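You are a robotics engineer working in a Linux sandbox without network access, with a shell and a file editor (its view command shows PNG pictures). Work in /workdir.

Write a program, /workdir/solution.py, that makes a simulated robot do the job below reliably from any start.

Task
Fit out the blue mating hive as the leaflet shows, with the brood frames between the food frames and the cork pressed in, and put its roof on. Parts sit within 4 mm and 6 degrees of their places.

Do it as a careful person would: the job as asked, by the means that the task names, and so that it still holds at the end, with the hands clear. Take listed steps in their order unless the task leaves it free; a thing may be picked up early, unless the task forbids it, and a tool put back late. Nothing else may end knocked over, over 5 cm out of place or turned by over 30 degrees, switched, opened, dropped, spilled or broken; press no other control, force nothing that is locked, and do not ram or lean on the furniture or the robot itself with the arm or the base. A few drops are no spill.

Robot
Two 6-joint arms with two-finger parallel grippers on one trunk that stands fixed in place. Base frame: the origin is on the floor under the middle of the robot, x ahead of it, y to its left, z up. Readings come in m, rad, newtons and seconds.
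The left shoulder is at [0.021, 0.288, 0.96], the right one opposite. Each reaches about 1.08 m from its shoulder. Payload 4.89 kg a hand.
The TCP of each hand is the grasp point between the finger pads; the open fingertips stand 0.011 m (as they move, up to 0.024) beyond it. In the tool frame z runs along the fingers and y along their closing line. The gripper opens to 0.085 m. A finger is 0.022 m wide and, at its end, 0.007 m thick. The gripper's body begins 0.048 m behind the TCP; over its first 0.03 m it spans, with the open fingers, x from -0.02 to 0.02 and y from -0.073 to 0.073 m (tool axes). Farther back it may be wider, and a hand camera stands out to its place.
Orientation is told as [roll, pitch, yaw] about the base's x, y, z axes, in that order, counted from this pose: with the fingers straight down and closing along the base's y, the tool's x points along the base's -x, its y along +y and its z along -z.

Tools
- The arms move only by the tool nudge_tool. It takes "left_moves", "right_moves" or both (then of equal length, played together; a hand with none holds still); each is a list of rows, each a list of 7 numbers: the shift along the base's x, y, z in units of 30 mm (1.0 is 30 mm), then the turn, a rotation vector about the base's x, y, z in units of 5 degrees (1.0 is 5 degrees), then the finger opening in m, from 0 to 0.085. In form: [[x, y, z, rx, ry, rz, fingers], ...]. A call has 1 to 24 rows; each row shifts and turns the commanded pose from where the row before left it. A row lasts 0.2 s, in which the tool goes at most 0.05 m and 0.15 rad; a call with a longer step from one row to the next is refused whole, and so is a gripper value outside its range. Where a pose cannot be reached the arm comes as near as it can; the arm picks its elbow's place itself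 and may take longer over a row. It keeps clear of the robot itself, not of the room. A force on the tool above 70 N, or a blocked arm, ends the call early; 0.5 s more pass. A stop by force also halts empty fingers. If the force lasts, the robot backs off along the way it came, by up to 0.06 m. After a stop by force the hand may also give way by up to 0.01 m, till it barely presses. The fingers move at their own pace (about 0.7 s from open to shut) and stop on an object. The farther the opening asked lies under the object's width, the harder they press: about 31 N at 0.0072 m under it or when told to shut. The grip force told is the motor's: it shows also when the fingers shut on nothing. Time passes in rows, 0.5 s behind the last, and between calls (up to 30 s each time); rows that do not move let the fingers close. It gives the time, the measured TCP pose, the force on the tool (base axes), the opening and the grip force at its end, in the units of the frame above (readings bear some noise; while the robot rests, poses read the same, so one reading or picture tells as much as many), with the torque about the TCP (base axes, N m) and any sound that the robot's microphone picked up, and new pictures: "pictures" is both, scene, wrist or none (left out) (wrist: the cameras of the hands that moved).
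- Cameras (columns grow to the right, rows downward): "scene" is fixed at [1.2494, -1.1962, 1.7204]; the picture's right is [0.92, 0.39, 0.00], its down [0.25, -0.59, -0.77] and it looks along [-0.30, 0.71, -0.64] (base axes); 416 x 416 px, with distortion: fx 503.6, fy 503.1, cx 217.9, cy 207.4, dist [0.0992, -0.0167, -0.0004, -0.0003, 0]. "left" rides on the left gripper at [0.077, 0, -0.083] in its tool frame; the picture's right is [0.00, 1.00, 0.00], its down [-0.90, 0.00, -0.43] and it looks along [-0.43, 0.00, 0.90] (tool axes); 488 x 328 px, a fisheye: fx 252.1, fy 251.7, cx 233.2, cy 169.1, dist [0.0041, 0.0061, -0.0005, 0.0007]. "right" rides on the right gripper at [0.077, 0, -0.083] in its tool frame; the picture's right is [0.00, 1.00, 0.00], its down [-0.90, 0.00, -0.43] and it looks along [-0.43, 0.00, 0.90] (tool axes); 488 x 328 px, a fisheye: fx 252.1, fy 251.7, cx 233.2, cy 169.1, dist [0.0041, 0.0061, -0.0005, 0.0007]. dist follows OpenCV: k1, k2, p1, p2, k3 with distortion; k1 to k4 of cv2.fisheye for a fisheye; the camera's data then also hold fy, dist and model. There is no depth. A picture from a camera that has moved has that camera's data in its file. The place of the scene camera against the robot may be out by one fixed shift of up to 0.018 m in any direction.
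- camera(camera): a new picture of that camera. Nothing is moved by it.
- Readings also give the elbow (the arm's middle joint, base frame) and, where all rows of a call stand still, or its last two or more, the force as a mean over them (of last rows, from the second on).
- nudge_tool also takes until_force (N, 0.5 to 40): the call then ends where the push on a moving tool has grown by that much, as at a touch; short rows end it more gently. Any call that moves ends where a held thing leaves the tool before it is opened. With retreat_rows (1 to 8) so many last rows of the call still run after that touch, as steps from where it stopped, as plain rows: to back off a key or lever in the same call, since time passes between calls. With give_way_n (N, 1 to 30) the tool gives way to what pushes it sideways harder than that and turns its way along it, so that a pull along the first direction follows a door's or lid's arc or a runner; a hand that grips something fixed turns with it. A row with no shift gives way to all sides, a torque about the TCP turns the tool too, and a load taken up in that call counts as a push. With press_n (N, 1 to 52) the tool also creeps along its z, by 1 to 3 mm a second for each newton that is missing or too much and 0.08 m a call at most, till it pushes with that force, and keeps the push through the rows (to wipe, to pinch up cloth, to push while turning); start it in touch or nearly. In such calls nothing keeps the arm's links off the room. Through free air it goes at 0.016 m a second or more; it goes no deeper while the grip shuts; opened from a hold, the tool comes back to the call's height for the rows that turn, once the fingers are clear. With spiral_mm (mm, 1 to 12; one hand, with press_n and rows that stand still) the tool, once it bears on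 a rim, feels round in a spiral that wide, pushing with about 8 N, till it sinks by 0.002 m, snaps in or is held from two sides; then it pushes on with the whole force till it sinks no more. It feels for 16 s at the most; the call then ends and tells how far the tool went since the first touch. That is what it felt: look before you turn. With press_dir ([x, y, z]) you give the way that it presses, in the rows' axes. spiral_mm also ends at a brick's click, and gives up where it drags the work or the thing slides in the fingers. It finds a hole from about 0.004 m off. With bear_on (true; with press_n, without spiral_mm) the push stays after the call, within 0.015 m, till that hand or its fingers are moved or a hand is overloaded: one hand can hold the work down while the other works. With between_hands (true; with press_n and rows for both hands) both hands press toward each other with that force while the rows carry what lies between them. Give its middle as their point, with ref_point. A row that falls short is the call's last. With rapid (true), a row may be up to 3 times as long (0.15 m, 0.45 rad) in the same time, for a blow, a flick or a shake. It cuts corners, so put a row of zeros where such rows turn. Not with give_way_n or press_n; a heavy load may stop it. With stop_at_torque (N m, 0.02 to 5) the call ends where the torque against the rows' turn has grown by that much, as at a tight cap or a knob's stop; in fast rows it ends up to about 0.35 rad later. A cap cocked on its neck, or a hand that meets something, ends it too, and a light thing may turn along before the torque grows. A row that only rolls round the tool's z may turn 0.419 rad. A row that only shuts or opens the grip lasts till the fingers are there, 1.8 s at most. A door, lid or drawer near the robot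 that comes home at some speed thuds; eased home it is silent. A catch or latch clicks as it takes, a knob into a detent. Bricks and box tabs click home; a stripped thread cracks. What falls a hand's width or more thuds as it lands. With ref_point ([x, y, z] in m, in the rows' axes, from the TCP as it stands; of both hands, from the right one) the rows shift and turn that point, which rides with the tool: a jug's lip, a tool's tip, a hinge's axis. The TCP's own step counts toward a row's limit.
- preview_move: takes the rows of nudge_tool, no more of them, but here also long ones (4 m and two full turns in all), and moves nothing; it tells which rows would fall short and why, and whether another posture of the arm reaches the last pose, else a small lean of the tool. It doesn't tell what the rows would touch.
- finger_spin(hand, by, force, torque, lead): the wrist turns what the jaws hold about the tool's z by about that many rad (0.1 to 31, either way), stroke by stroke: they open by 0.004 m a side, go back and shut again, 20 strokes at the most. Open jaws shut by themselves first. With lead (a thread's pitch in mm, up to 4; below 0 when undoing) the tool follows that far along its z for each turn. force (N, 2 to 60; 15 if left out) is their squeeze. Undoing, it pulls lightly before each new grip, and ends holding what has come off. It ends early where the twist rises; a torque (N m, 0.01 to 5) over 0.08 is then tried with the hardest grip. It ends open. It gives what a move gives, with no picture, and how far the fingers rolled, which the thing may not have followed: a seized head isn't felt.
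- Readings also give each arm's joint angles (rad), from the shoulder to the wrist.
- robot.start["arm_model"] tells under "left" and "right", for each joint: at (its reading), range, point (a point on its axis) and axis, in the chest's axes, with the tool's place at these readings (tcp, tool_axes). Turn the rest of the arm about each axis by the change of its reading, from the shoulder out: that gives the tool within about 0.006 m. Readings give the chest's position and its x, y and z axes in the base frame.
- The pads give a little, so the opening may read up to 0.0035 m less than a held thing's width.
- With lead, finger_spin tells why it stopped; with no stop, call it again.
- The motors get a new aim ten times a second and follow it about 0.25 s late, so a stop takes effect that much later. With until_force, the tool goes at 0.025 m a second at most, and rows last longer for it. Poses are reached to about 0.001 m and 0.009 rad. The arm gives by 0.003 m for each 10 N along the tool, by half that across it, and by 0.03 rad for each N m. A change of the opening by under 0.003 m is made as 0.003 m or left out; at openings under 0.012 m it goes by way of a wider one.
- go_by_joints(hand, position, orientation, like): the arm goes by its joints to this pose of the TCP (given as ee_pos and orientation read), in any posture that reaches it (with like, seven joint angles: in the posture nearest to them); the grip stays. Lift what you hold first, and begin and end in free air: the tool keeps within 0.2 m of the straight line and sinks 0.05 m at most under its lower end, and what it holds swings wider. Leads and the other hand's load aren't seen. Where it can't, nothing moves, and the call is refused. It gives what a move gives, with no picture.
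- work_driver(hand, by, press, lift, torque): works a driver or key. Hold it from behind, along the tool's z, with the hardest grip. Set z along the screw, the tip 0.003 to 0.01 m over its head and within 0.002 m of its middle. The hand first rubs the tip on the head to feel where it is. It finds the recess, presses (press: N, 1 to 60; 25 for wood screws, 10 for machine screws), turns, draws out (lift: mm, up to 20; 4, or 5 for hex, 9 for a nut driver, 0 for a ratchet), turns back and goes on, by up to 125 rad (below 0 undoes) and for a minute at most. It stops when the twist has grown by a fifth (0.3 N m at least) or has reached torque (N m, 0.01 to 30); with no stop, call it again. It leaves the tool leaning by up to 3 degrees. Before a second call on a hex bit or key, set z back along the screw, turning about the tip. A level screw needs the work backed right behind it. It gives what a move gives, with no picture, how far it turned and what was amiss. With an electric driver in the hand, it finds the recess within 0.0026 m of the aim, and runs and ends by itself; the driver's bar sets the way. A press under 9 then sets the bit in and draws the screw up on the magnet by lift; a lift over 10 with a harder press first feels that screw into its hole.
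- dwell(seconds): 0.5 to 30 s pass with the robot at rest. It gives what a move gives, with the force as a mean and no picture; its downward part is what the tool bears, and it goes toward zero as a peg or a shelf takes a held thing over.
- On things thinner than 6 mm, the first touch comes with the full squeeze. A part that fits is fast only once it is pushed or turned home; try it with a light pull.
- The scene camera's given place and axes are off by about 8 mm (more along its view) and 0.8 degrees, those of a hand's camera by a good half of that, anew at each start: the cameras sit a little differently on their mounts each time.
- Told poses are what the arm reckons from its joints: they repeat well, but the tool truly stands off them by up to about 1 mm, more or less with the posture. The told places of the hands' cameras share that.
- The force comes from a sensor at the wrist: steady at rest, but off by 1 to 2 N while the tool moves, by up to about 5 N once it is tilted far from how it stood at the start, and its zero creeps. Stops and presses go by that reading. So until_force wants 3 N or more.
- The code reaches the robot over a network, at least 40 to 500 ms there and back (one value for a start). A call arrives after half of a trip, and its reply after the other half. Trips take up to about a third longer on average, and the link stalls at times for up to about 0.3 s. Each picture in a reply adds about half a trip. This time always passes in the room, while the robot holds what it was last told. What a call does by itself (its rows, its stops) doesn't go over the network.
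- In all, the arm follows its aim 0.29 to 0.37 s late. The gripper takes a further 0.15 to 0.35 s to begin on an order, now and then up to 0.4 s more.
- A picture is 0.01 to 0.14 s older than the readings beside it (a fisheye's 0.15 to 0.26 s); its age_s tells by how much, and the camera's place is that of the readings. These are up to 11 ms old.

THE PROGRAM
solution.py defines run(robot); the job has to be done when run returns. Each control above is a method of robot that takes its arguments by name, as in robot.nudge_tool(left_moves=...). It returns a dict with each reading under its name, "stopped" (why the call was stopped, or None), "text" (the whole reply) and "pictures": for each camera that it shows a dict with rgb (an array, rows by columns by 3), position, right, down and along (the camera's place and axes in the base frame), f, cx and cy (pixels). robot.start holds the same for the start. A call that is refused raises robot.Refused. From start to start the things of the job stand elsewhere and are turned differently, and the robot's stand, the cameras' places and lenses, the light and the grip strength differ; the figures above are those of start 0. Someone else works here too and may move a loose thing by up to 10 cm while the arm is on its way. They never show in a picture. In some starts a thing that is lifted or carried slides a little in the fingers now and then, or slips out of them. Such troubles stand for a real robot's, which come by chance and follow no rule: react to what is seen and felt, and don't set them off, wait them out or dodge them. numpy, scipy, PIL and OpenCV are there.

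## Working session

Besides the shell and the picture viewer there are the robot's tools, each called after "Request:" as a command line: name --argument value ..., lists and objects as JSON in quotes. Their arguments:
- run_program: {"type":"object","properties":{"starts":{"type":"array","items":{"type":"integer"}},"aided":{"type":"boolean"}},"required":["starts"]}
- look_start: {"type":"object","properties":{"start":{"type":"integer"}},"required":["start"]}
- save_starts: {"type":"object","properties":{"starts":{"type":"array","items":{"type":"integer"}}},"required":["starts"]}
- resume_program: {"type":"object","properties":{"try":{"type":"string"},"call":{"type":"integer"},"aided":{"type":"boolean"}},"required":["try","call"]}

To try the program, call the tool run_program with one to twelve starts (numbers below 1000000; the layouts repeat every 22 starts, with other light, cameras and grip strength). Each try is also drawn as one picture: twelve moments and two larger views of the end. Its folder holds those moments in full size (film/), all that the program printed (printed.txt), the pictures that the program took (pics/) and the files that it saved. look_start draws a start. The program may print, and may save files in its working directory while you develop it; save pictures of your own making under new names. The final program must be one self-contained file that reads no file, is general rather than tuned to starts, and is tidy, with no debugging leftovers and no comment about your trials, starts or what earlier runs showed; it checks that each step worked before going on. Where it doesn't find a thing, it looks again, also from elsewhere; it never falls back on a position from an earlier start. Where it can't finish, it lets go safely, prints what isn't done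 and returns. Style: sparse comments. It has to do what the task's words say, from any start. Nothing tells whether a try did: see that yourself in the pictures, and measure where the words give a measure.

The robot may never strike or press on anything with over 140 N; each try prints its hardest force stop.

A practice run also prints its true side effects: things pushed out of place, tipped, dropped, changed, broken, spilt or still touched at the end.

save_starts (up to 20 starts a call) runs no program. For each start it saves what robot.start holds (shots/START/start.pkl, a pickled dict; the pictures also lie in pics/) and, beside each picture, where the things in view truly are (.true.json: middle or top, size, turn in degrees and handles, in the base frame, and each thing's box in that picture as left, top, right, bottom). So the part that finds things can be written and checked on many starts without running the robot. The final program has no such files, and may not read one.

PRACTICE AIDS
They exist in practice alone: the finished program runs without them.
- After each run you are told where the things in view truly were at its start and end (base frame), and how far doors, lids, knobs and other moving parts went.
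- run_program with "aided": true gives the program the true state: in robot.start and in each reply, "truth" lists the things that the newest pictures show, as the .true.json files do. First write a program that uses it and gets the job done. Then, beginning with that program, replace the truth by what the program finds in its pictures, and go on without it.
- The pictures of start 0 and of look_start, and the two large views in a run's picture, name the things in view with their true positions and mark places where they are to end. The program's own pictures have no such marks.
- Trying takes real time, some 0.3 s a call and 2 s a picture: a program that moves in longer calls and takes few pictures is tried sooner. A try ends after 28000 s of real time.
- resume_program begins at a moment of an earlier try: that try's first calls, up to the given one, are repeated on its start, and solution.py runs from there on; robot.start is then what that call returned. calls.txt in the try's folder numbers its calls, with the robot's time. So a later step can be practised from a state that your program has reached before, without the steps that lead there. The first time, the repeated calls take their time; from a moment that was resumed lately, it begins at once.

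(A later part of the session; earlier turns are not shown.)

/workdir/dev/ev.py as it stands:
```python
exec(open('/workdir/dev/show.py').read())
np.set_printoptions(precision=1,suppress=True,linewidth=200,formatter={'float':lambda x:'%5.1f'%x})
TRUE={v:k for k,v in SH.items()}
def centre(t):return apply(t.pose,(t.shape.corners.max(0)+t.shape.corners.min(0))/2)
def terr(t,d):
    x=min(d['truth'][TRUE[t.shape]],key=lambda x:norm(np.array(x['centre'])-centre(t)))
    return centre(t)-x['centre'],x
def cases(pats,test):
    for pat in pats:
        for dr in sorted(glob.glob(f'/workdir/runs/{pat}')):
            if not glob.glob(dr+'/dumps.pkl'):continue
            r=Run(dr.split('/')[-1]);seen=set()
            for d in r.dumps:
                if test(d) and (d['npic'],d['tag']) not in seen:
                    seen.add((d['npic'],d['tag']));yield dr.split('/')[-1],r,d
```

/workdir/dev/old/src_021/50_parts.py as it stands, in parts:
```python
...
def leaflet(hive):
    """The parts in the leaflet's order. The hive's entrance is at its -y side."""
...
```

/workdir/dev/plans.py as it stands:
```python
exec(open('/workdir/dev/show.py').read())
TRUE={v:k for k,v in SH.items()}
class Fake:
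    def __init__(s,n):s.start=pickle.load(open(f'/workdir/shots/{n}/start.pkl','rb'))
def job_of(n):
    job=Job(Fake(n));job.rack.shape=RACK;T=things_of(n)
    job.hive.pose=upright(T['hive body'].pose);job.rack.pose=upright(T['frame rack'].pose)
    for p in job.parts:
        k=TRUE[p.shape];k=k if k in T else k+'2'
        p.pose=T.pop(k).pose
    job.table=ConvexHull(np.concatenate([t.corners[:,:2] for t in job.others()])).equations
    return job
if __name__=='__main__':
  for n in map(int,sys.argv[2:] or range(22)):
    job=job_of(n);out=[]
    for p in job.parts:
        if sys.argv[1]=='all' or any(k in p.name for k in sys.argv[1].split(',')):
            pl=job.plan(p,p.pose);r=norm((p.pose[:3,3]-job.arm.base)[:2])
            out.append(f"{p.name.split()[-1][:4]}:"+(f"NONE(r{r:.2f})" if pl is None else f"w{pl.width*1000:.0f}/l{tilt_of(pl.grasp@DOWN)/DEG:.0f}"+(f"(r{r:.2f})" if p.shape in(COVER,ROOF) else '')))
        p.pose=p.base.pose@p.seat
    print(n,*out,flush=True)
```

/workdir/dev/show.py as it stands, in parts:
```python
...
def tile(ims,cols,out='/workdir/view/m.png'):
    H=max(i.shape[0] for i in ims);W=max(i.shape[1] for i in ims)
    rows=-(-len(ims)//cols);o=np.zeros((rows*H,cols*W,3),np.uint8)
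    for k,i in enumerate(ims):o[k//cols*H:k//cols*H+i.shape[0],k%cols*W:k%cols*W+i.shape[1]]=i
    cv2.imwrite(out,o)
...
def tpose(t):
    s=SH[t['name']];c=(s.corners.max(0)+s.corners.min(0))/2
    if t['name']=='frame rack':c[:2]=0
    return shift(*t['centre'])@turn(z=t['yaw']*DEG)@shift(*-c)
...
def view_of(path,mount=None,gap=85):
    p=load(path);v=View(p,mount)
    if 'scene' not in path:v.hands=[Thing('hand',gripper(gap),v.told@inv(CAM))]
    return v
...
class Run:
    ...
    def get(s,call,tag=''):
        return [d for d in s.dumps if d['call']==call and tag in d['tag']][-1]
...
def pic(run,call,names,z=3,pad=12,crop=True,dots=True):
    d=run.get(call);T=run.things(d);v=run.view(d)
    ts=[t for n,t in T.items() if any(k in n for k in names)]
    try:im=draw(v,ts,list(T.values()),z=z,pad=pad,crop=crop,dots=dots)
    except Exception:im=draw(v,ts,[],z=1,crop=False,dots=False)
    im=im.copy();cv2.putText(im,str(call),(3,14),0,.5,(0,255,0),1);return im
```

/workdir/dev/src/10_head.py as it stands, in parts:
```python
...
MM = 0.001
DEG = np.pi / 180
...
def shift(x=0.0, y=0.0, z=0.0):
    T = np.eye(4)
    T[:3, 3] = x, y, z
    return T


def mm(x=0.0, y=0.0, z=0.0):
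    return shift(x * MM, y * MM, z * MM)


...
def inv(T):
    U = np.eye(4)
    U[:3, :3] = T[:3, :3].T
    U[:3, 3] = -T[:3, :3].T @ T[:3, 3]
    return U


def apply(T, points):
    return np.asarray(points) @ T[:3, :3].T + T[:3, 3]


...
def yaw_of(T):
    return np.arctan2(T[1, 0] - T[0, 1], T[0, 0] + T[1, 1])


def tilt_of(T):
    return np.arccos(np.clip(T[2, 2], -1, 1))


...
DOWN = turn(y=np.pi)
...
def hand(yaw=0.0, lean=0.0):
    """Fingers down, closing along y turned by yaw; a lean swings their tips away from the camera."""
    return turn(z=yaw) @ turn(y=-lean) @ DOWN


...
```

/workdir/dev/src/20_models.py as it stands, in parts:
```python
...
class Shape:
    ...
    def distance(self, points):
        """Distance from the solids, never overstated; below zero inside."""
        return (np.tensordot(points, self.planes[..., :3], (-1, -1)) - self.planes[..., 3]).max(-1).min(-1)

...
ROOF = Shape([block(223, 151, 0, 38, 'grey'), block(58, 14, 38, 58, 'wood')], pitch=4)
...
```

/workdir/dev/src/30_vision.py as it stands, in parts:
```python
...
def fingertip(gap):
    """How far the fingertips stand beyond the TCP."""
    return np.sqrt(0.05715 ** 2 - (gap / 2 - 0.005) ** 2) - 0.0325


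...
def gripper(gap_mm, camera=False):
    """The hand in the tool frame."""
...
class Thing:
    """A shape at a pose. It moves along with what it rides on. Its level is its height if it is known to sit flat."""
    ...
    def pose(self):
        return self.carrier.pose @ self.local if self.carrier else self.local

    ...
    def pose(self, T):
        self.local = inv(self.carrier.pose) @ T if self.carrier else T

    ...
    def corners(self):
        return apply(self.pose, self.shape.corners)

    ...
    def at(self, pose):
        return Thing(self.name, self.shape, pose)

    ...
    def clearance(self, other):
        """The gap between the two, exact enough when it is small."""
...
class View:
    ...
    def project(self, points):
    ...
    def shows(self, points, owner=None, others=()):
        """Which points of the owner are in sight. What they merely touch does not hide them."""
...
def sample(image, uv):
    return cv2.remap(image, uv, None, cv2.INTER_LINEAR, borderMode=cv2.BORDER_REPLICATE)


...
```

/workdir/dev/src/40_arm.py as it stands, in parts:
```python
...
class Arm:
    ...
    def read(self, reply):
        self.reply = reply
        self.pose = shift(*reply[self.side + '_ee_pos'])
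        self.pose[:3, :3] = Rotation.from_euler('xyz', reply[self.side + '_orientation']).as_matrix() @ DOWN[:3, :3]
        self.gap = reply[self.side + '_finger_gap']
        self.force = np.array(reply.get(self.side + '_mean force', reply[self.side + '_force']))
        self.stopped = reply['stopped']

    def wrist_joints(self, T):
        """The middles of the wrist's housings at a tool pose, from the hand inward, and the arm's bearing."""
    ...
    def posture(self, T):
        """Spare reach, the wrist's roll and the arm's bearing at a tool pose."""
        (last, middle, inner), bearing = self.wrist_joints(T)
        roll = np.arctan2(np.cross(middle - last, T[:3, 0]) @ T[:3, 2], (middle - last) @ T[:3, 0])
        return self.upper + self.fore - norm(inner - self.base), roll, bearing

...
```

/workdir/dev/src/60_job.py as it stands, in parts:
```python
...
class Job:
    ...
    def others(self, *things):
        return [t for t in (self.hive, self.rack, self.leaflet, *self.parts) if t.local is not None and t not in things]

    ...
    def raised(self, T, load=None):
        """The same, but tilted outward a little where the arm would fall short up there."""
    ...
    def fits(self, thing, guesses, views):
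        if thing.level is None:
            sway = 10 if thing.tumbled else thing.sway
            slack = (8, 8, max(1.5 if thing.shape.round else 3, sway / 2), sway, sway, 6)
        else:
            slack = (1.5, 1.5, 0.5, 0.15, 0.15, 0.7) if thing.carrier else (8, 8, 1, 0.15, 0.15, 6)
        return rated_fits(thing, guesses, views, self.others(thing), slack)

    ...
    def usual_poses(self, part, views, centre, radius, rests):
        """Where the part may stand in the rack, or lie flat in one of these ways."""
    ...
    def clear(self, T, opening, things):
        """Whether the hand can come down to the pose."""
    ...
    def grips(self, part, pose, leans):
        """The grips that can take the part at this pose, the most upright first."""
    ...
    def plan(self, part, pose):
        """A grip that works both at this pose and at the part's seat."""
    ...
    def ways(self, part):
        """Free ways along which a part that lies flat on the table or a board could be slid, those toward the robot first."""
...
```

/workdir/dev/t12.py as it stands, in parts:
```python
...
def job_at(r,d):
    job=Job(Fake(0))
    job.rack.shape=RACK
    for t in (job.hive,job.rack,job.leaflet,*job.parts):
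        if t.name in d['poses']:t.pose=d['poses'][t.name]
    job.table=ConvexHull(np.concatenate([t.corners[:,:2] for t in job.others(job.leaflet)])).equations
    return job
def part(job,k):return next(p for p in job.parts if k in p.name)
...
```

```bash
cd /workdir && cat dev/lg.sh dev/t12.py; ls runs | tail -12; dev/lg.sh 023_start32 0 20; dev/lg.sh 023_start32 222 240; dev/lg.sh 023_start35 0 20;  dev/lg.sh 023_start35 215 245
```

```text
#!/bin/bash
# usage: lg.sh run from to [grep]
awk -F'[][]' -v a=$2 -v b=$3 '($2+0)>=a && ($2+0)<=b' /workdir/runs/$1/log.txt | grep -E "${4:-.}" | sed 's/ at \[[^]]*\]//; s/  */ /g; s/frame //' | cut -c1-170
exec(open('/workdir/dev/ev.py').read())
import time
class Fake:
    def __init__(s,n):s.start=pickle.load(open(f'/workdir/shots/{n}/start.pkl','rb'))
def job_at(r,d):
    job=Job(Fake(0))
    job.rack.shape=RACK
    for t in (job.hive,job.rack,job.leaflet,*job.parts):
        if t.name in d['poses']:t.pose=d['poses'][t.name]
    job.table=ConvexHull(np.concatenate([t.corners[:,:2] for t in job.others(job.leaflet)])).equations
    return job
def part(job,k):return next(p for p in job.parts if k in p.name)
if __name__=='__main__':
    r=Run('021_start1');d=r.get(241);job=job_at(r,d);c=part(job,'cork')
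    t=time.time();pl=job.plan(c,c.pose);print(pl and tilt_of(pl.grasp@DOWN)/DEG,time.time()-t)
    V=[r.view(r.get(k)) for k in (293,294,295,296)];d=r.get(295);job=job_at(r,d);c=part(job,'cork')
    for rad in (0.03,0.2):
        t=time.time();R=job.rummage(c,V,c.middle,rad);print(time.time()-t)
        for s,P,tum in R[:4]:print('%.2f'%s,tum,terr(c.at(P),d)[0]*1000,tilt_of(P)/DEG)
def last_views(r,d,n):
    V=[]
    for k in range(d['npic']-n+1,d['npic']+1):V.append(view_of(r.pics[k][0],d['mount'].copy(),round(d['gap']*1000)))
    return V
022_start3
022_start6
022_start8
022_start9
023_start32
023_start33
023_start34
023_start35
023_start37
023_start38
023_start8
023_start9
[5] mount [ 0.1 -1.7 -10.9 -0. 0.1 -0.3] yaw 33.8 tilt 0.0 | err [ 0.2 -0.3 -0.1] dyaw -0.2 truetilt 0
[6] match rack True score 0.55 yaw -44.7 tilt 0.1 | err [ 1.1 -0.1 1.7] dyaw 0.3 truetilt 0
[6] match entrance slide True score 0.59 yaw -45.4 tilt 0.1 | err [ 1.2 -0. 0.8] dyaw -0.4 truetilt 0
[6] match feeder True score 0.58 yaw -45.1 tilt 0.2 | err [ 2.1 0.7 -1.2] dyaw -0.1 truetilt 0
[6] match feeder lid True score 0.68 yaw 139.7 tilt 2.2 | err [ 1.4 -0.2 -1.4] dyaw 0.7 truetilt 0
[6] match queen excluder True score 0.55 yaw -45.2 tilt 0.0 | err [ 0.5 -0.1 1.5] dyaw -0.2 truetilt 0
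[6] match first brood True score 0.69 yaw -45.4 tilt 0.4 | err [ 2.1 0.4 -0.7] dyaw -0.4 truetilt 0
[6] match second brood True score 0.62 yaw -44.4 tilt 0.3 | err [1.9 0.6 0.6] dyaw 0.6 truetilt 0
[6] match first food True score 0.60 yaw -44.9 tilt 0.4 | err [ 0.1 -0.1 1.2] dyaw 0.1 truetilt 0
[6] match second food True score 0.46 yaw -44.8 tilt 1.1 | err [ 1.5 -0.8 1.7] dyaw 0.2 truetilt 0
[6] match inner cover True score 0.65 yaw 140.4 tilt 2.6 | err [ 1.7 0.8 -1.4] dyaw 0.4 truetilt 3
[6] match queen cell holder True score 0.79 yaw -0.0 tilt 0.0 | err [ 1.5 0.3 -0. ] dyaw 49.0 truetilt 0
[6] match cork True score 0.86 yaw 0.0 tilt 0.0 | err [ 0.8 -0.6 0.5] dyaw -20.0 truetilt 0
[6] match roof True score 0.75 yaw 163.0 tilt 2.9 | err [ 2.4 0.5 -0.7] dyaw -0.0 truetilt 3
[7] match entrance slide True score 0.75 yaw -44.7 tilt 0.2 | err [ 0.7 0.1 -0. ] dyaw 0.3 truetilt 0
[7] plan entrance slide w 28 grasp yaw 90 lean 0 tip [ 0. -7. 53.] seat yaw 0 0.2s
[8] match entrance slide True score 0.65 yaw -44.6 tilt 0.3 | err [ 0.8 0.4 -0.3] dyaw 0.4 truetilt 0
[8] match entrance slide True score 0.70 yaw -44.7 tilt 0.3 | err [0.6 0.2 0.2] dyaw 0.3 truetilt 0
[13] fetched entrance slide True gap 28.0
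[14] hold score 0.78 gap 28.0 slip [ 1.4 -1. 0.5] [-0.1 0.6 0. ] 0.6s yaw 33.9 tilt 3.3 | err [ 1.6 0. -0.4] dyaw -0.1 truetilt 4
[14] match hive True score 0.72 yaw 33.7 tilt 0.1 | err [ 0.2 0.1 -0.3] dyaw -0.3 truetilt 0
[17] hold score 0.72 gap 28.0 slip [ 1.2 -1.1 0.2] [ 0.1 0.4 -0. ] 0.5s yaw 33.4 tilt 5.0 | err [0.9 0.3 0.4] dyaw 0.4 truetilt 5
[17] match hive True score 0.75 yaw 33.8 tilt 0.0 | err [ 0.2 0.8 -0.6] dyaw -0.2 truetilt 0
[222] press [-4.8 -0.4 39.6] [ 827.9 -231.7 914.4] 
[224] touch 915.1
[226] pressed cork True
[228] match inner cover True score 0.71 yaw 33.7 tilt 0.1 | err [ 1.3 0.1 -0.2] dyaw -0.3 truetilt 0
[229] match roof True score 0.75 yaw 162.7 tilt 3.6 | err [ 0.5 1.3 -0.9] dyaw -0.3 truetilt 3
[229] plan NONE roof 0.2s
[229] attempt HOPELESS no grip reaches the roof
[229] install HOPELESS no grip reaches the roof
[230] cpu 52.555229594
[6] mount [-3.7 -0.2 -7.9 -0.3 0.1 -0.3] yaw 48.4 tilt 0.0 | err [-1.1 0.9 -0.1] dyaw 0.4 truetilt 0
[7] match rack True score 0.55 yaw -44.8 tilt 0.1 | err [-0.5 0.8 1.5] dyaw 0.2 truetilt 0
[7] match entrance slide True score 0.68 yaw -44.5 tilt 0.2 | err [-0.6 0.5 0.6] dyaw 0.5 truetilt 0
[7] match feeder True score 0.52 yaw -45.0 tilt 0.0 | err [-0.8 0.3 -0.2] dyaw -0.0 truetilt 0
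[7] match feeder lid True score 0.62 yaw 152.9 tilt 6.4 | err [-0.7 -0.2 -1.7] dyaw -0.1 truetilt 8
[7] match queen excluder True score 0.50 yaw -45.3 tilt 0.2 | err [-0.8 0.6 1.4] dyaw -0.3 truetilt 0
[7] match first brood True score 0.58 yaw -45.0 tilt 0.3 | err [-0.9 1.5 0.4] dyaw 0.0 truetilt 0
[7] match second brood True score 0.58 yaw -45.3 tilt 0.3 | err [-0.1 0.8 0.8] dyaw -0.3 truetilt 0
[7] match first food True score 0.65 yaw -44.7 tilt 0.1 | err [-1.2 0.4 1. ] dyaw 0.3 truetilt 0
[7] match second food True score 0.58 yaw -44.5 tilt 0.6 | err [-1.2 1.2 -0.6] dyaw 0.5 truetilt 0
[7] match inner cover True score 0.57 yaw 136.1 tilt 0.3 | err [-0.1 0.9 -0.1] dyaw 0.1 truetilt 0
[7] match queen cell holder True score 0.78 yaw -0.0 tilt 0.0 | err [-0.2 0.3 -0. ] dyaw 53.0 truetilt 0
[7] match cork True score 0.46 yaw 0.0 tilt 0.0 | err [-0.7 -0.5 0.5] dyaw 45.0 truetilt 0
[7] match roof False score 0.28 unknown
[8] match entrance slide True score 0.61 yaw -45.5 tilt 0.3 | err [-0.8 0.7 0.5] dyaw -0.5 truetilt 0
[8] plan entrance slide w 28 grasp yaw 90 lean 0 tip [ 0. -7. 53.] seat yaw 0 0.1s
[9] match entrance slide True score 0.79 yaw -45.1 tilt 0.3 | err [-0.6 1.1 -0.3] dyaw -0.1 truetilt 0
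[9] match entrance slide True score 0.70 yaw -45.3 tilt 0.3 | err [-0.8 0.8 0.3] dyaw -0.3 truetilt 0
[14] fetched entrance slide True gap 28.1
[15] hold score 0.71 gap 28.1 slip [ 0.2 -0.4 0.2] [-0.1 -0.5 -0.1] 0.5s yaw 48.2 tilt 4.6 | err [-0. 1.2 0.7] dyaw 0.2 truetilt 5
[15] match hive True score 0.53 yaw 48.4 tilt 0.1 | err [-0.8 0.7 0.3] dyaw 0.4 truetilt 0
[18] hold score 0.68 gap 28.1 slip [ 0.3 -0.6 0.4] [-0. -0.3 -0. ] 0.5s yaw 48.1 tilt 4.9 | err [0.8 1. 0.3] dyaw 0.1 truetilt 5
[18] match hive True score 0.54 yaw 48.3 tilt 0.1 | err [-0.9 1.4 0. ] dyaw 0.3 truetilt 0
[217] match rack True score 0.49 yaw -44.9 tilt 0.1 | err [-1.3 0.2 0. ] dyaw 0.1 truetilt 0
[217] rummage roof r0.35 n4 47s 
[217] 0.26 True yaw 44.3 tilt 86.3 | err [-329.6 526.7 80.4] dyaw 53.3 truetilt 4 
[217] 0.21 True yaw -139.4 tilt 93.7 | err [-335.5 503.6 78.1] dyaw 49.6 truetilt 4
[221] rummage roof r0.03 n4 26s 
[221] 0.11 True yaw -109.9 tilt 151.0 | err [-308.6 497.2 163.5] dyaw 79.1 truetilt 4 
[221] 0.11 True yaw 133.2 tilt 148.4 | err [-301.9 502.7 159.1] dyaw -37.8 truetilt 4
[227] rummage roof r0.03 n4 26s 
[227] 0.19 True yaw 7.1 tilt 119.3 | err [-265.8 476. 91.8] dyaw 16.1 truetilt 4 
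[227] 0.15 True yaw -52.6 tilt 90.9 | err [-264.6 478.1 87.4] dyaw -43.6 truetilt 4
[232] rummage roof r0.35 n4 51s 
[232] 0.51 True yaw 131.8 tilt 85.8 | err [-195.6 379.9 44.4] dyaw -39.2 truetilt 4 
[232] 0.47 True yaw 45.6 tilt 85.4 | err [-214.2 395.4 80.3] dyaw 54.6 truetilt 4
[235] rummage roof r0.03 n3 21s 
[235] 0.28 True yaw 127.9 tilt 84.6 | err [-195.9 377.1 46.3] dyaw -43.1 truetilt 4 
[235] 0.23 True yaw -102.6 tilt 147.4 | err [-226.7 411.6 123.2] dyaw 86.4 truetilt 4
[238] rummage roof r0.03 n3 18s 
[238] 0.28 True yaw 117.5 tilt 151.3 | err [-208.7 398.8 158.4] dyaw -53.5 truetilt 4 
[238] 0.26 True yaw -164.5 tilt 149.8 | err [-205.1 394.5 133.2] dyaw 24.5 truetilt 4
[238] found roof True yaw 117.5 tilt 151.3 | err [-208.7 398.8 158.4] dyaw -53.5 truetilt 4
[238] plan NONE roof 0.0s
[238] attempt HOPELESS no grip reaches the roof
[238] install HOPELESS no grip reaches the roof
[239] cpu 251.900724322
```

```bash
cd /workdir && cat dev/ev.py dev/p.py; ls runs/023_start35 runs/023_start35/pics | head -30; python3 -c "
import cv2,glob,numpy as np
fs=sorted(glob.glob('runs/023_start35/pics/*.png'))[:9]
print(fs)
ims=[cv2.resize(cv2.imread(f),(488,328)) if 'scene' not in f else cv2.resize(cv2.imread(f),(488,488))[80:408] for f in fs]
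cv2.imwrite('view/m.png',np.vstack([np.hstack(ims[i:i+3]) for i in (0,3,6)]))"
```

```text
exec(open('/workdir/dev/show.py').read())
np.set_printoptions(precision=1,suppress=True,linewidth=200,formatter={'float':lambda x:'%5.1f'%x})
TRUE={v:k for k,v in SH.items()}
def centre(t):return apply(t.pose,(t.shape.corners.max(0)+t.shape.corners.min(0))/2)
def terr(t,d):
    x=min(d['truth'][TRUE[t.shape]],key=lambda x:norm(np.array(x['centre'])-centre(t)))
    return centre(t)-x['centre'],x
def cases(pats,test):
    for pat in pats:
        for dr in sorted(glob.glob(f'/workdir/runs/{pat}')):
            if not glob.glob(dr+'/dumps.pkl'):continue
            r=Run(dr.split('/')[-1]);seen=set()
            for d in r.dumps:
                if test(d) and (d['npic'],d['tag']) not in seen:
                    seen.add((d['npic'],d['tag']));yield dr.split('/')[-1],r,d
exec(open('/workdir/dev/show.py').read())
# p.py cols zoom pad run:call:names ...
cols,z,pad=map(int,sys.argv[1:4]);ims=[]
for a in sys.argv[4:]:
    pat,call,names=a.split(':');r=Run(pat)
    for c in call.split(','):ims.append(pic(r,int(c),names.split(','),z=z,pad=pad,crop=pad>0))
tile(ims,cols)
runs/023_start35:
calls.txt
dumps.pkl
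film
film.png
log.txt
pics
printed.txt
solution.py

runs/023_start35/pics:
000_left.json
000_left.png
000_right.json
000_right.png
000_scene.json
000_scene.png
004_right.json
004_right.png
005_right.json
005_right.png
007_right.json
007_right.png
008_right.json
008_right.png
010_right.json
010_right.png
012_right.json
012_right.png
014_right.json
['runs/023_start35/pics/000_left.png', 'runs/023_start35/pics/000_right.png', 'runs/023_start35/pics/000_scene.png', 'runs/023_start35/pics/004_right.png', 'runs/023_start35/pics/005_right.png', 'runs/023_start35/pics/007_right.png', 'runs/023_start35/pics/008_right.png', 'runs/023_start35/pics/010_right.png', 'runs/023_start35/pics/012_right.png']
```

View /workdir/view/m.png

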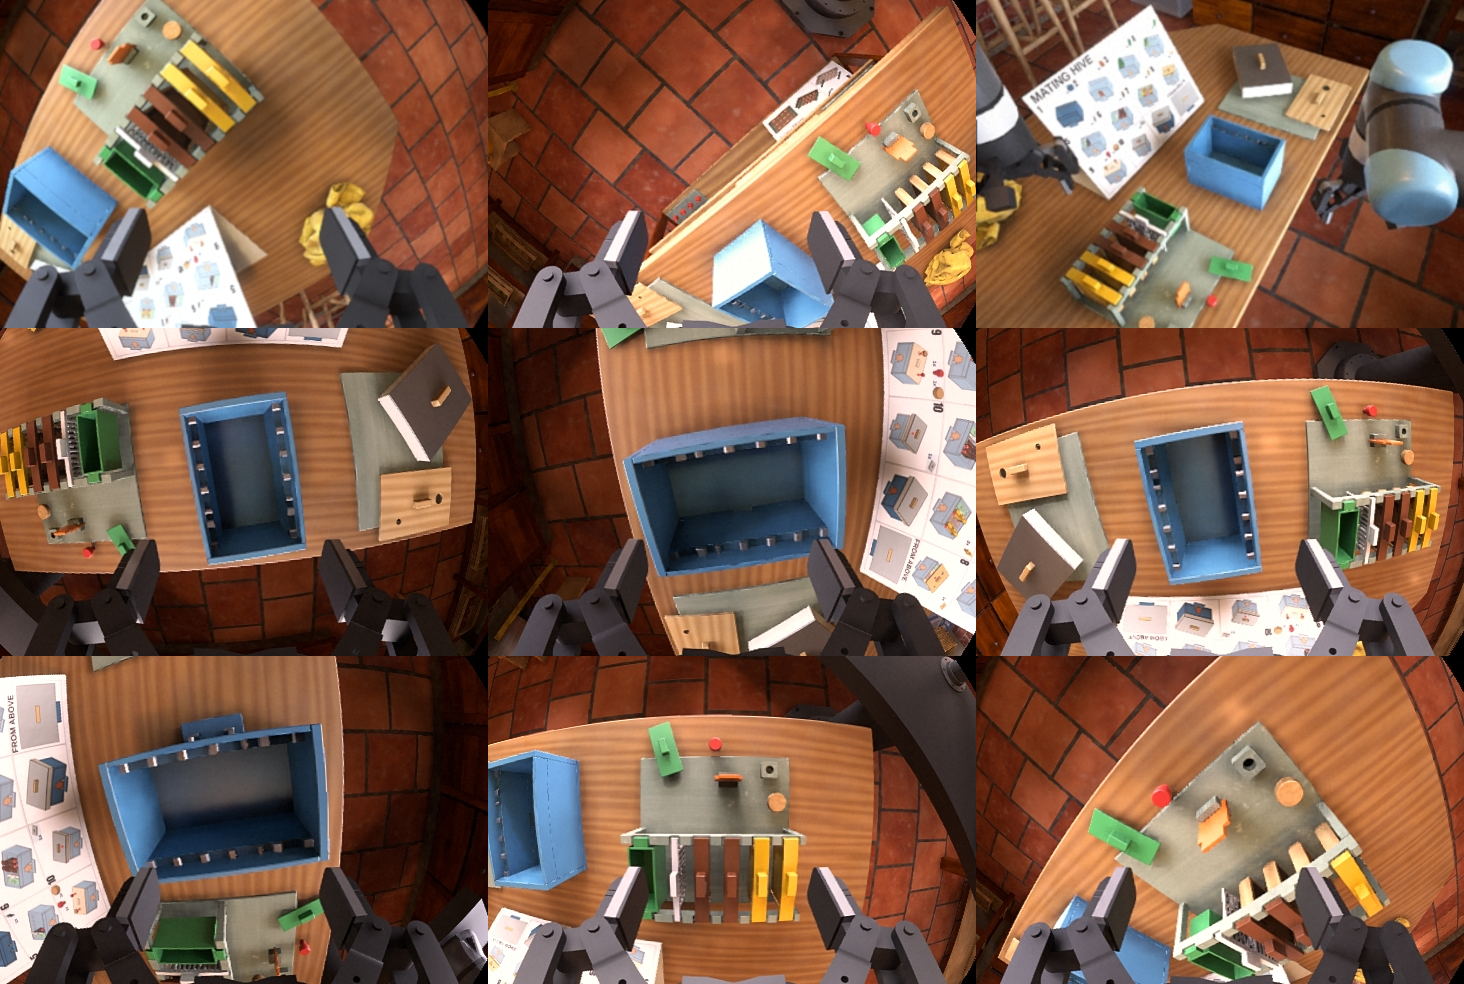

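```bash
cd /workdir && cat dev/show.py; cat > dev/t14.py <<'E'
__name__='x'
exec(open('/workdir/dev/t12.py').read())
for name,r,d in cases(['01[89]*','02[0-3]*'],lambda d:d['tag'] in('match roof',) and 'roof' in d['poses'] and d['call']<20):
    P=d['poses']['roof'];out=[]
    for k in range(1,d['npic']+1):
        v=view_of(r.pics[k][0],d['mount'].copy(),85)
        sk=ROOF.skin[(ROOF.skin[:,5]>.9)&(ROOF.skin[:,2]<.04)];pts=apply(P,sk[:,:3]*[.9,.9,1])
        s=v.shows(pts,Thing('r',ROOF,P))
        if s.mean()>.4:
            c=np.median(sample(v.rgb,v.project(pts[s])[None])[0],0);out.append('%3d,%3d,%3d s%.2f'%(*c,1-c.min()/c.max()))
    print(name,*out[:2],sep=' | ')
E
python3 dev/t14.py 2>&1 | awk 'NR%2==0' | tail -30
```

```text
import sys,glob,json,importlib;sys.path.insert(0,'/workdir/dev');sys.path.insert(0,'/workdir')
import numpy as np,cv2
exec(open('/workdir/dev/src/10_head.py').read())
for f in sorted(glob.glob('/workdir/dev/src/[2-8]*.py')):exec(compile(open(f).read(),f,'exec'))
from cam import load
from truth import truth
def tile(ims,cols,out='/workdir/view/m.png'):
    H=max(i.shape[0] for i in ims);W=max(i.shape[1] for i in ims)
    rows=-(-len(ims)//cols);o=np.zeros((rows*H,cols*W,3),np.uint8)
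    for k,i in enumerate(ims):o[k//cols*H:k//cols*H+i.shape[0],k%cols*W:k%cols*W+i.shape[1]]=i
    cv2.imwrite(out,o)
SH={'hive body':HIVE,'frame feeder':FEEDER,'queen excluder':EXCLUDER,'food frame':FOOD,'brood frame':BROOD,'feeder lid':LID,'entrance slide':SLIDE,'inner cover':COVER,'queen cell holder':HOLDER,'hive roof':ROOF,'vent cork':CORK,'frame rack':RACK}
def tpose(t):
    s=SH[t['name']];c=(s.corners.max(0)+s.corners.min(0))/2
    if t['name']=='frame rack':c[:2]=0
    return shift(*t['centre'])@turn(z=t['yaw']*DEG)@shift(*-c)
CAM=np.eye(4);CAM[:3,:3]=np.array([[0,1,0],[-0.9025,0,-0.4307],[-0.4307,0,0.9025]]).T;CAM[:3,3]=0.077,0,-0.083
def view_of(path,mount=None,gap=85):
    p=load(path);v=View(p,mount)
    if 'scene' not in path:v.hands=[Thing('hand',gripper(gap),v.told@inv(CAM))]
    return v
def rundir(s):return sorted(glob.glob(f'/workdir/runs/01[01]_start{s}'))[0]
def survey(s,mount):return [view_of(f[:-4],mount) for f in sorted(glob.glob(rundir(s)+'/pics/*_right.png'))[1:]]
def things_of(s):
    out={}
    for t in sorted(truth(s%22),key=lambda t:t['centre'][0]):
        if t['name'] in SH:
            n=t['name']+('2' if t['name'] in out else '')
            out[n]=Thing(n,SH[t['name']],tpose(t));out[n].truth=t
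    return out
def draw(view,things,others=(),z=3,pad=15,crop=True,dots=True):
    im=cv2.resize(view.rgb[:,:,::-1].astype(np.uint8),None,fx=z,fy=z,interpolation=cv2.INTER_CUBIC);U=[]
    for t in things:
        E=t.shape.edges;P=apply(t.pose,E[:,:3]);R=t.pose[:3,:3];ray=P-view.pose[:3,3]
        n,m=E[:,6:9]@R.T,E[:,9:12]@R.T;a,b=(n*ray).sum(1)<0,(m*ray).sum(1)<0
        k=(a!=b)|a&((n*m).sum(1)<.7)
        h=view.hands
        if t in h:view.hands=[]
        k[k]=view.shows(P[k],t,[o for o in others if o.name!=t.name]);view.hands=h
        uv=(view.project(P[k])+.5)*z-.5;U.append(uv)
        for (u,v),o in zip(uv,(a!=b)[k]):
            if dots:im[int(round(v)):int(round(v))+2,int(round(u)):int(round(u))+2]=(255,0,255) if o else (0,255,255)
    U=np.concatenate(U)
    if crop and len(U):
        a=np.maximum(U.min(0)-pad*z,0).astype(int);b=(U.max(0)+pad*z).astype(int);im=im[a[1]:b[1],a[0]:b[0]]
    return im
def err(a,b):
    d=departure(inv(b)@a);return np.r_[d[:3]/MM,d[3:]/DEG]
np.set_printoptions(precision=2,suppress=True,linewidth=200)
import pickle
NAMES={p.name:p.shape for p in kit(None)};NAMES.update(hive=HIVE,rack=RACK,leaflet=LEAFLET)
class Run:
    def __init__(s,pat):
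        s.dir=sorted(glob.glob(f'/workdir/runs/*{pat}'))[-1];s.dumps=pickle.load(open(s.dir+'/dumps.pkl','rb'))
        s.pics=[(f[:-5],json.load(open(f))) for f in sorted(glob.glob(s.dir+'/pics/*_right.json'))]
    def get(s,call,tag=''):
        return [d for d in s.dumps if d['call']==call and tag in d['tag']][-1]
    def view(s,d):
        c=d['tool']@CAM
        if 'npic' in d:f=s.pics[d['npic']][0]
        else:f=min(s.pics,key=lambda p:norm(np.array(p[1]['position'])-c[:3,3])+norm(np.array(p[1]['right'])-c[:3,0]))[0]
        return view_of(f,d['mount'].copy(),round(d['gap']*1000))
    def things(s,d):return {n:Thing(n,NAMES[n],p) for n,p in d['poses'].items()}
def pic(run,call,names,z=3,pad=12,crop=True,dots=True):
    d=run.get(call);T=run.things(d);v=run.view(d)
    ts=[t for n,t in T.items() if any(k in n for k in names)]
    try:im=draw(v,ts,list(T.values()),z=z,pad=pad,crop=crop,dots=dots)
    except Exception:im=draw(v,ts,[],z=1,crop=False,dots=False)
    im=im.copy();cv2.putText(im,str(call),(3,14),0,.5,(0,255,0),1);return im
018_start1 |  82, 75, 72 s0.12 |  81, 71, 64 s0.20
018_start14 |  94, 89, 90 s0.05 | 110,100, 95 s0.13
018_start20 |  96, 87, 84 s0.12 |  80, 71, 65 s0.19
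018_start7 | 110, 98,101 s0.11 | 109, 95, 93 s0.15
020_start1 |  82, 75, 73 s0.12 |  81, 71, 64 s0.20
020_start2 | 107, 98, 94 s0.13 | 102, 91, 83 s0.19
020_start4 | 109,100,100 s0.08 | 121,108,103 s0.15
020_start7 | 111, 99,102 s0.10 | 109, 95, 93 s0.15
021_start1 |  81, 74, 71 s0.12 |  81, 71, 65 s0.20
021_start19 |  97, 84, 82 s0.16 |  91, 76, 71 s0.22
021_start7 | 112,100,102 s0.11 | 111, 97, 95 s0.14
022_start2 | 107, 99, 94 s0.12 | 102, 91, 83 s0.19
022_start6 |  82, 76, 79 s0.08 |  96, 85, 82 s0.14
022_start9 | 110,100, 95 s0.14 | 142,127,115 s0.19
023_start33 |  94, 85, 83 s0.11 | 134,118,109 s0.18
023_start37 |  99, 93, 97 s0.06 | 129,117,117 s0.09
023_start8 | 115,100, 88 s0.24 |  89, 75, 63 s0.29
```

```bash
cd /workdir && cat > dev/t15.py <<'E'
__name__='x'
exec(open('/workdir/dev/t12.py').read())
r=Run('023_start32');d=r.get(229);job=job_at(r,d);c=part(job,'roof')
print('leaf',job.leaflet.pose[:3,3]*1000,yaw_of(job.leaflet.pose)/DEG,'roof',c.middle*1000,'hive',job.hive.middle*1000, c.clearance(job.leaflet))
print(job.plan(c,c.pose))
G=list(job.grips(c,c.pose,job.LEANS));print(len(G))
print([np.round(w*1000) for w in job.ways(c)])
L=job.leaflet.local;job.leaflet.local=None
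p=job.plan(c,c.pose);print(p and (tilt_of(p.grasp@DOWN)/DEG,p.width))
print([np.round(w*1000) for w in job.ways(c)][:10])
job.leaflet.local=L
T=c.pose@p.grasp;print(Thing('h',gripper(28,True),T).clearance(job.leaflet),job.leaflet.shape.distance(apply(inv(L),job.arm.wrist_joints(T)[0]))*1000)
ims=[pic(r,229,['roof','leaflet'],z=2,pad=0,crop=False),pic(r,228,['roof','leaflet'],z=2,pad=0,crop=False)];tile(ims,2)
E
python3 dev/t15.py
```

```text
leaf [1012.3 -59.5 746.5] -48.264861132560725 roof [1089.5 -348.7 779.1] hive [885.0 -208.6 808.3] 0.025846806690725505
None
0
[]
None
[]Traceback (most recent call last):
  File "/workdir/dev/t15.py", line 12, in <module>
    T=c.pose@p.grasp;print(Thing('h',gripper(28,True),T).clearance(job.leaflet),job.leaflet.shape.distance(apply(inv(L),job.arm.wrist_joints(T)[0]))*1000)
             ^^^^^^^
AttributeError: 'NoneType' object has no attribute 'grasp'
```

```bash
cd /workdir && cat > dev/t15.py <<'E'
__name__='x'
exec(open('/workdir/dev/t12.py').read())
r=Run('023_start32');d=r.get(229);job=job_at(r,d);c=part(job,'roof')
print(np.ptp(c.corners[:,2]),c.corners[:,2].min(),job.arm.base)
for hold in c.holds:
  for lean in range(-60,61,10):
    pick=c.pose@mm(*hold.point)@hand(hold.yaw*DEG,lean*DEG)@shift(z=hold.depth*MM-fingertip(hold.width*MM))
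    s,roll,_=job.arm.posture(pick)
    if s>-.01:print(hold.yaw,lean,'spare %.0f roll %.0f'%(s*1000,roll/DEG),'raised %.0f'%(job.arm.posture(job.raised(pick,apply(inv(inv(c.pose)@pick),ROOF.corners)))[0]*1000),job.clear(pick,.018,[c]),job.clear(pick,.028,job.others(c)))
ims=[pic(r,229,['roof','leaflet'],z=2,pad=0,crop=False)];tile(ims,1)
E
python3 dev/t15.py; python3 dev/plans.py roof 10 13
```

```text
0.06570864941648447 0.74339864288311 [  0.1  -0.4   1.0]
0 -60 spare 41 roll -174 raised 49 False False
0 -50 spare 38 roll -171 raised 36 False False
0 -40 spare 24 roll -169 raised 12 False False
0 -30 spare 0 roll -167 raised 10 False True
180 30 spare 0 roll 13 raised 10 False True
180 40 spare 24 roll 11 raised 12 False False
180 50 spare 38 roll 9 raised 36 False False
180 60 spare 41 roll 6 raised 49 False False
10 roof:w14/l30(r1.03)
13 roof:w14/l40(r1.06)
```

View /workdir/view/m.png

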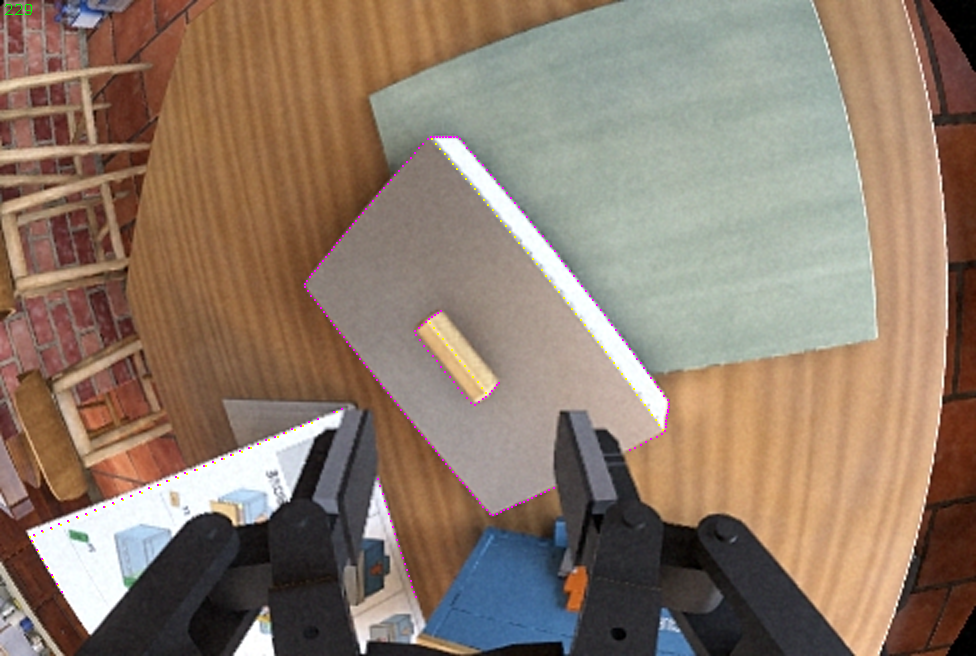

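```bash
cd /workdir && cat > dev/t14.py <<'E'
__name__='x'
exec(open('/workdir/dev/t12.py').read())
r=Run('023_start35');d=r.get(7,'roof');P=tpose(d['truth']['hive roof'][0]);job=job_at(r,d)
V=[view_of(r.pics[k][0],d['mount'].copy(),85) for k in range(2,7)]
for v in V:
    sk=ROOF.skin[(ROOF.skin[:,5]>.9)&(ROOF.skin[:,2]<.04)];pts=apply(P,sk[:,:3]*[.9,.9,1])
    s=v.shows(pts,Thing('r',ROOF,P))
    if s.mean()>.2:
        c=np.median(sample(v.rgb,v.project(pts[s])[None])[0],0);print('%3d,%3d,%3d s%.2f'%(*c,1-c.min()/c.max()))
    h=v.hands[0];sk=h.shape.skin;pts=apply(h.pose,sk[:,:3]);hs=v.hands;v.hands=[];s=v.shows(pts,h);v.hands=hs
    c=np.median(sample(v.rgb,v.project(pts[s])[None])[0],0);print('   hand',c)
c=part(job,'roof')
print([(round(s,2),terr(c.at(p),d)[0]*1000) for s,p in job.fits(c,[P],V)])
G=job.usual_poses(c,V,job.hive.middle,.5,[np.eye(4)])
print([(round(s,2),terr(c.at(p),d)[0]*1000) for s,p in job.fits(c,G,V)])
E
python3 dev/t14.py
```

```text
   hand [ 62.1  48.5  50.1]
112, 86, 74 s0.33
   hand [126.0  98.2 101.3]
   hand [ 58.4  44.7  44.0]
   hand [110.8  91.8  63.5]
   hand [ 86.6  75.9  73.9]
[(np.float64(0.46), array([  1.7,   1.0,  -1.3]))]
[(np.float64(0.1), array([-127.6,  22.1,  -4.3])), (np.float64(0.08), array([-135.8,  25.9,  -2.4])), (np.float64(0.27), array([-21.2,   4.9,  -1.6]))]
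```

```bash
cd /workdir && dev/lg.sh 023_start38 0 40 'mount|hive|found|rummage|TROUB|slide'; dev/lg.sh 023_start38 320 370 | cut -c1-150 | tail -40
```

```text
[5] mount [-4.1 2.3 -4.6 -0.1 0.6 -0.3] yaw 112.8 tilt 0.1 | err [-0.8 -1.5 -0. ] dyaw 0.8 truetilt 0
[6] match entrance slide False score 0.23 unknown
[11] rummage entrance slide r0.35 n4 125s 
[16] rummage entrance slide r0.03 n3 16s 
[22] rummage entrance slide r0.03 n4 20s 
[28] rummage entrance slide r0.35 n4 113s 
[34] rummage entrance slide r0.03 n4 22s 
[34] found entrance slide False yaw -44.1 tilt 0.8 | err [-1.3 -1.3 0.2] dyaw 0.9 truetilt 0
[34] plan entrance slide w 28 grasp yaw 90 lean 0 tip [ 0. -7. 53.] seat yaw 0 0.1s
[36] match entrance slide True score 0.41 yaw -44.0 tilt 0.7 | err [-0.8 -1.1 -0.2] dyaw 1.0 truetilt 0
[36] match entrance slide True score 0.43 yaw -44.1 tilt 0.8 | err [-1.1 -1.4 0.3] dyaw 0.9 truetilt 0
[323] touch 902.4
[325] touch 916.0
[326] press [-11.9 -0.5 40.2] [ 826. -272.6 914.3] 
[328] touch 914.7
[330] pressed cork True
[332] match inner cover True score 0.45 yaw 107.6 tilt 0.0 | err [-0.1 -1.7 -0.1] dyaw 0.6 truetilt 0
[333] match roof True score 0.61 yaw -42.5 tilt 1.1 | err [-1.5 -1.2 0.5] dyaw 0.5 truetilt 0
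[333] plan roof w 14 grasp yaw 180 lean 35 tip [-0.6 0. 48.8] seat yaw 0 0.1s
[334] match roof True score 0.59 yaw -42.5 tilt 0.3 | err [-2.6 -0.7 0.6] dyaw 0.5 truetilt 0
[334] match roof True score 0.58 yaw -42.3 tilt 0.9 | err [-2.2 -1. 0.7] dyaw 0.7 truetilt 0
[339] fetched roof True gap 14.0
[342] hold score 0.59 gap 14.0 slip [-2.9 -0.7 1.7] [ 0.5 -0.8 -0.6] 0.4s yaw 108.5 tilt 0.8 | err [-0.2 -2.3 -0. ] dyaw 0.5 truetilt 0
[342] match inner cover True score 0.60 yaw 107.7 tilt 0.0 | err [1.4 0.9 0.6] dyaw 0.7 truetilt 0
[345] hold score 0.52 gap 14.0 slip [-2.8 -0.3 0.9] [ 0.5 -0.8 -0.6] 0.4s yaw 107.6 tilt 0.2 | err [-0.1 -2.4 0.3] dyaw 0.6 truetilt 1
[347] lower stopped True part-seat [-0.7 -0.1 14.2] force [-1.7 -2.9 -1.4]
[349] hold score 0.52 gap 14.0 slip [-2.6 -0.7 1.4] [ 0.3 -0.7 -0.5] 0.4s yaw 107.5 tilt 0.5 | err [ 0.2 -3. 0.5] dyaw 0.5 truetilt 0
[351] lower stopped True part-seat [ 0.8 -0.5 14.9] force [-1.1 -2.9 -1.7]
[353] hold score 0.54 gap 14.0 slip [-2.9 -0.9 1.9] [ 0.1 -0.8 -0.5] 0.6s yaw 107.3 tilt 0.1 | err [-0.3 -2.7 -0.6] dyaw 0.3 truetilt 0
[355] lower stopped True part-seat [-1. 0.8 10.8] force [-1.3 -2.2 -2.5]
[357] hold score 0.54 gap 14.0 slip [-2.8 -0.3 1. ] [ 0.5 -0.9 -0.3] 0.4s yaw 108.1 tilt 0.4 | err [ 0.3 -2.7 0.8] dyaw 1.1 truetilt 1
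[359] lower stopped True part-seat [-1.1 1.5 7.9] force [-0.9 -3.9 -2.3]
[362] match inner cover False score 0.00 yaw 107.7 tilt 0.0 | err [1.4 0.9 0.6] dyaw 0.7 truetilt 0
[362] match roof True score 0.53 yaw 107.4 tilt 2.2 | err [-0.7 -0.7 0. ] dyaw 0.4 truetilt 0
[362] SEATED roof 5.3 [ 0.3 3.2 -0. ]
[363] cpu 496.663162783
```

```bash
cd /workdir && dev/lg.sh 023_start38 6 34 | cut -c1-130 | head -40; python3 dev/p.py 3 1 0 023_start38:6,11,34,35,36,166:slide,rack,fi 2>&1 | tail -1; python3 - <<'E'
import cv2,glob,numpy as np
fs=sorted(glob.glob('runs/023_start38/pics/*_right.png'))
ims=[cv2.imread(fs[i]) for i in (2,3,6,7,8,9)]
cv2.imwrite('view/m.png',np.vstack([np.hstack(ims[i:i+3]) for i in (0,3)]))
E
```

```text
[6] match rack True score 0.47 yaw -44.2 tilt 0.0 | err [-1.1 -2.2 1.8] dyaw 0.8 truetilt 0
[6] match entrance slide False score 0.23 unknown
[6] match feeder True score 0.62 yaw -44.3 tilt 0.4 | err [ 1.1 0.6 -0.7] dyaw 0.7 truetilt 0
[6] match feeder lid True score 0.54 yaw 69.1 tilt 2.8 | err [ 1.1 -2.2 -3.4] dyaw 1.1 truetilt 0
[6] match queen excluder True score 0.47 yaw -44.1 tilt 0.4 | err [-0.9 -1. 1.7] dyaw 0.9 truetilt 0
[6] match first brood True score 0.67 yaw -44.5 tilt 0.2 | err [-0.1 -0.6 -1. ] dyaw 0.5 truetilt 0
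[6] match second brood True score 0.63 yaw -44.3 tilt 0.1 | err [-0.8 -0.8 -0.2] dyaw 0.7 truetilt 0
[6] match first food True score 0.59 yaw -44.0 tilt 0.5 | err [-2.6 -1.7 1.3] dyaw 1.0 truetilt 0
[6] match second food True score 0.39 yaw -43.7 tilt 0.4 | err [-2.4 -1.9 0.9] dyaw 1.3 truetilt 0
[6] match inner cover True score 0.59 yaw -33.6 tilt 0.5 | err [ 3.8 1. -0.3] dyaw 0.4 truetilt 0
[6] match queen cell holder True score 0.66 yaw 0.0 tilt 0.0 | err [ 1. -2.6 -0. ] dyaw 26.0 truetilt 0
[6] match cork True score 0.74 yaw -0.0 tilt 0.0 | err [-1.1 -3.7 0.5] dyaw 45.0 truetilt 0
[6] match roof True score 0.58 yaw -42.6 tilt 0.8 | err [ 2.5 2.4 -3.2] dyaw 0.4 truetilt 0
[11] match rack True score 0.38 yaw -44.4 tilt 0.2 | err [-1.4 -1.6 -0.9] dyaw 0.6 truetilt 0
[11] rummage entrance slide r0.35 n4 125s 
[11] 0.38 True yaw 155.6 tilt 94.0 | err [-134.1 -17.9 -11.1] dyaw 20.6 truetilt 0 
[11] 0.37 True yaw 91.0 tilt 116.1 | err [ 99.5 -243.1 -7.5] dyaw -44.0 truetilt 0
[16] rummage entrance slide r0.03 n3 16s 
[16] 0.25 True yaw 101.6 tilt 91.0 | err [-161.7 -21.2 -21.3] dyaw -33.4 truetilt 0 
[16] 0.24 True yaw 164.9 tilt 84.3 | err [-160.8 -21.1 -23.2] dyaw 29.9 truetilt 0
[22] rummage entrance slide r0.03 n4 20s 
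[22] 0.22 True yaw 140.7 tilt 128.1 | err [ 104.9 -266.4 -12.5] dyaw 5.7 truetilt 0 
[22] 0.20 True yaw 107.6 tilt 89.7 | err [ 127.2 -276.5 -18.1] dyaw -27.4 truetilt 0
[28] rummage entrance slide r0.35 n4 113s 
[28] 0.47 False yaw -42.1 tilt 0.5 | err [-4.4 -2.8 0.4] dyaw 2.9 truetilt 0 
[28] 0.35 True yaw 135.3 tilt 30.2 | err [-50.4 -92.2 -3.8] dyaw 0.3 truetilt 0
[34] rummage entrance slide r0.03 n4 22s 
[34] 0.47 False yaw -44.1 tilt 0.8 | err [-1.3 -1.3 0.2] dyaw 0.9 truetilt 0 
[34] 0.42 True yaw -44.2 tilt 1.0 | err [-1.4 -1.4 0.2] dyaw 0.8 truetilt 0
[34] found entrance slide False yaw -44.1 tilt 0.8 | err [-1.3 -1.3 0.2] dyaw 0.9 truetilt 0
[34] plan entrance slide w 28 grasp yaw 90 lean 0 tip [ 0. -7. 53.] seat yaw 0 0.1s
IndexError: list index out of range
```

View /workdir/view/m.png

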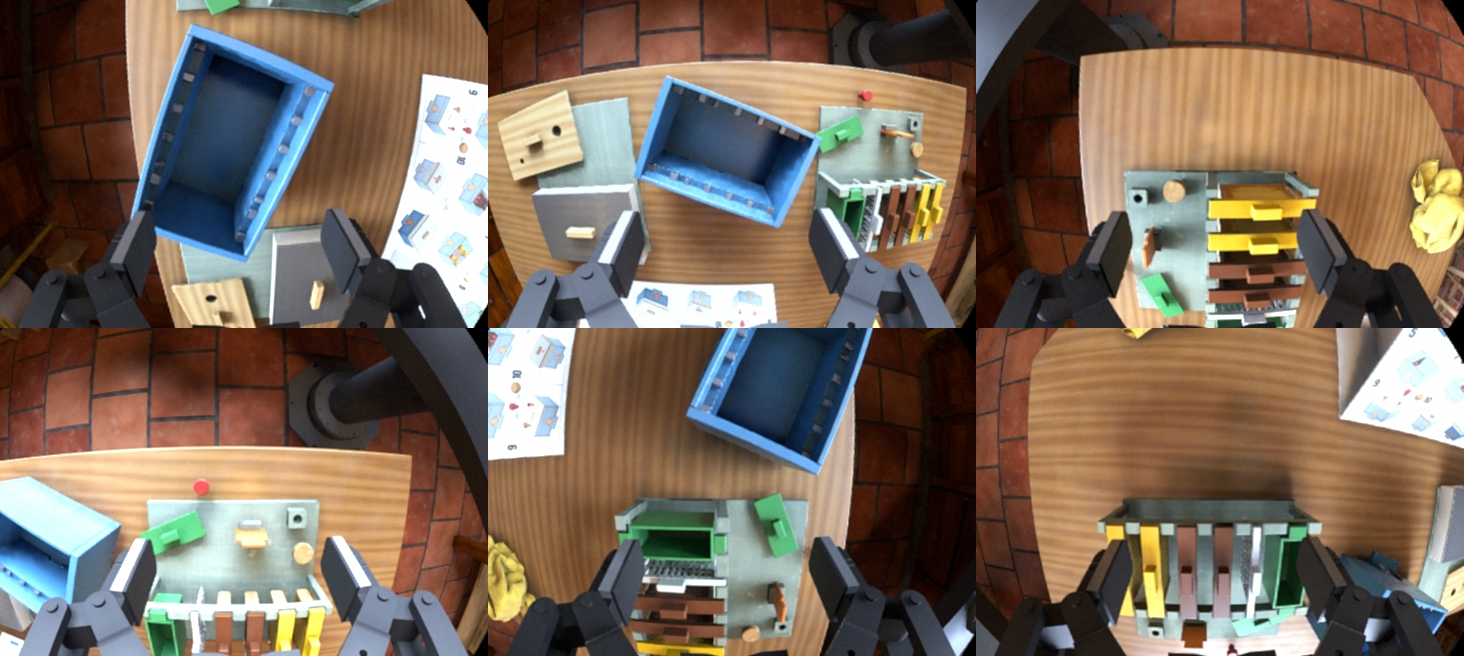

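```bash
cd /workdir && grep -E 'match hive' runs/023_start38/log.txt | awk '{print $1,$4,$6,$8,$9,$10,$11,$12,$13}' | awk '{k=$4$5; if(k!=p)print; p=k}' | head -40 | cut -c1-70 | paste - - ; grep -n 'TROUB\| ! ' runs/023_start38/log.txt | cut -c1-150
```

```text
[43] False 0.06 [ 785 -299 809] yaw 112.8	[43] True 0.51 [ 821 -211 810] yaw 107.2
[61] True 0.61 [ 820 -213 810] yaw 107.4	[97] True 0.77 [ 819 -211 809] yaw 107.3
[100] True 0.67 [ 820 -211 810] yaw 107.3	[119] True 0.63 [ 821 -212 809] yaw 107.4
[138] True 0.65 [ 822 -212 809] yaw 107.3	[171] True 0.56 [ 821 -212 809] yaw 107.4
[189] True 0.71 [ 820 -212 809] yaw 107.4	[198] True 0.59 [ 821 -212 809] yaw 107.3
[230] True 0.57 [ 823 -213 809] yaw 107.3	[233] True 0.49 [ 822 -213 810] yaw 107.4
129:[166]    ! stopped in row 4 (right hand): the held thing left the tool; [-0.4  0.2  0.8] [ 608.5   30.9 1000.6] []
130:[166] attempt TROUBLE it slipped out of the fingers
157:[206]    ! stopped in row 4 (right hand): the held thing left the tool; [-1.3  1.1  0.5] [ 586.2   56.4 1001.7] []
158:[206] attempt TROUBLE it slipped out of the fingers
```

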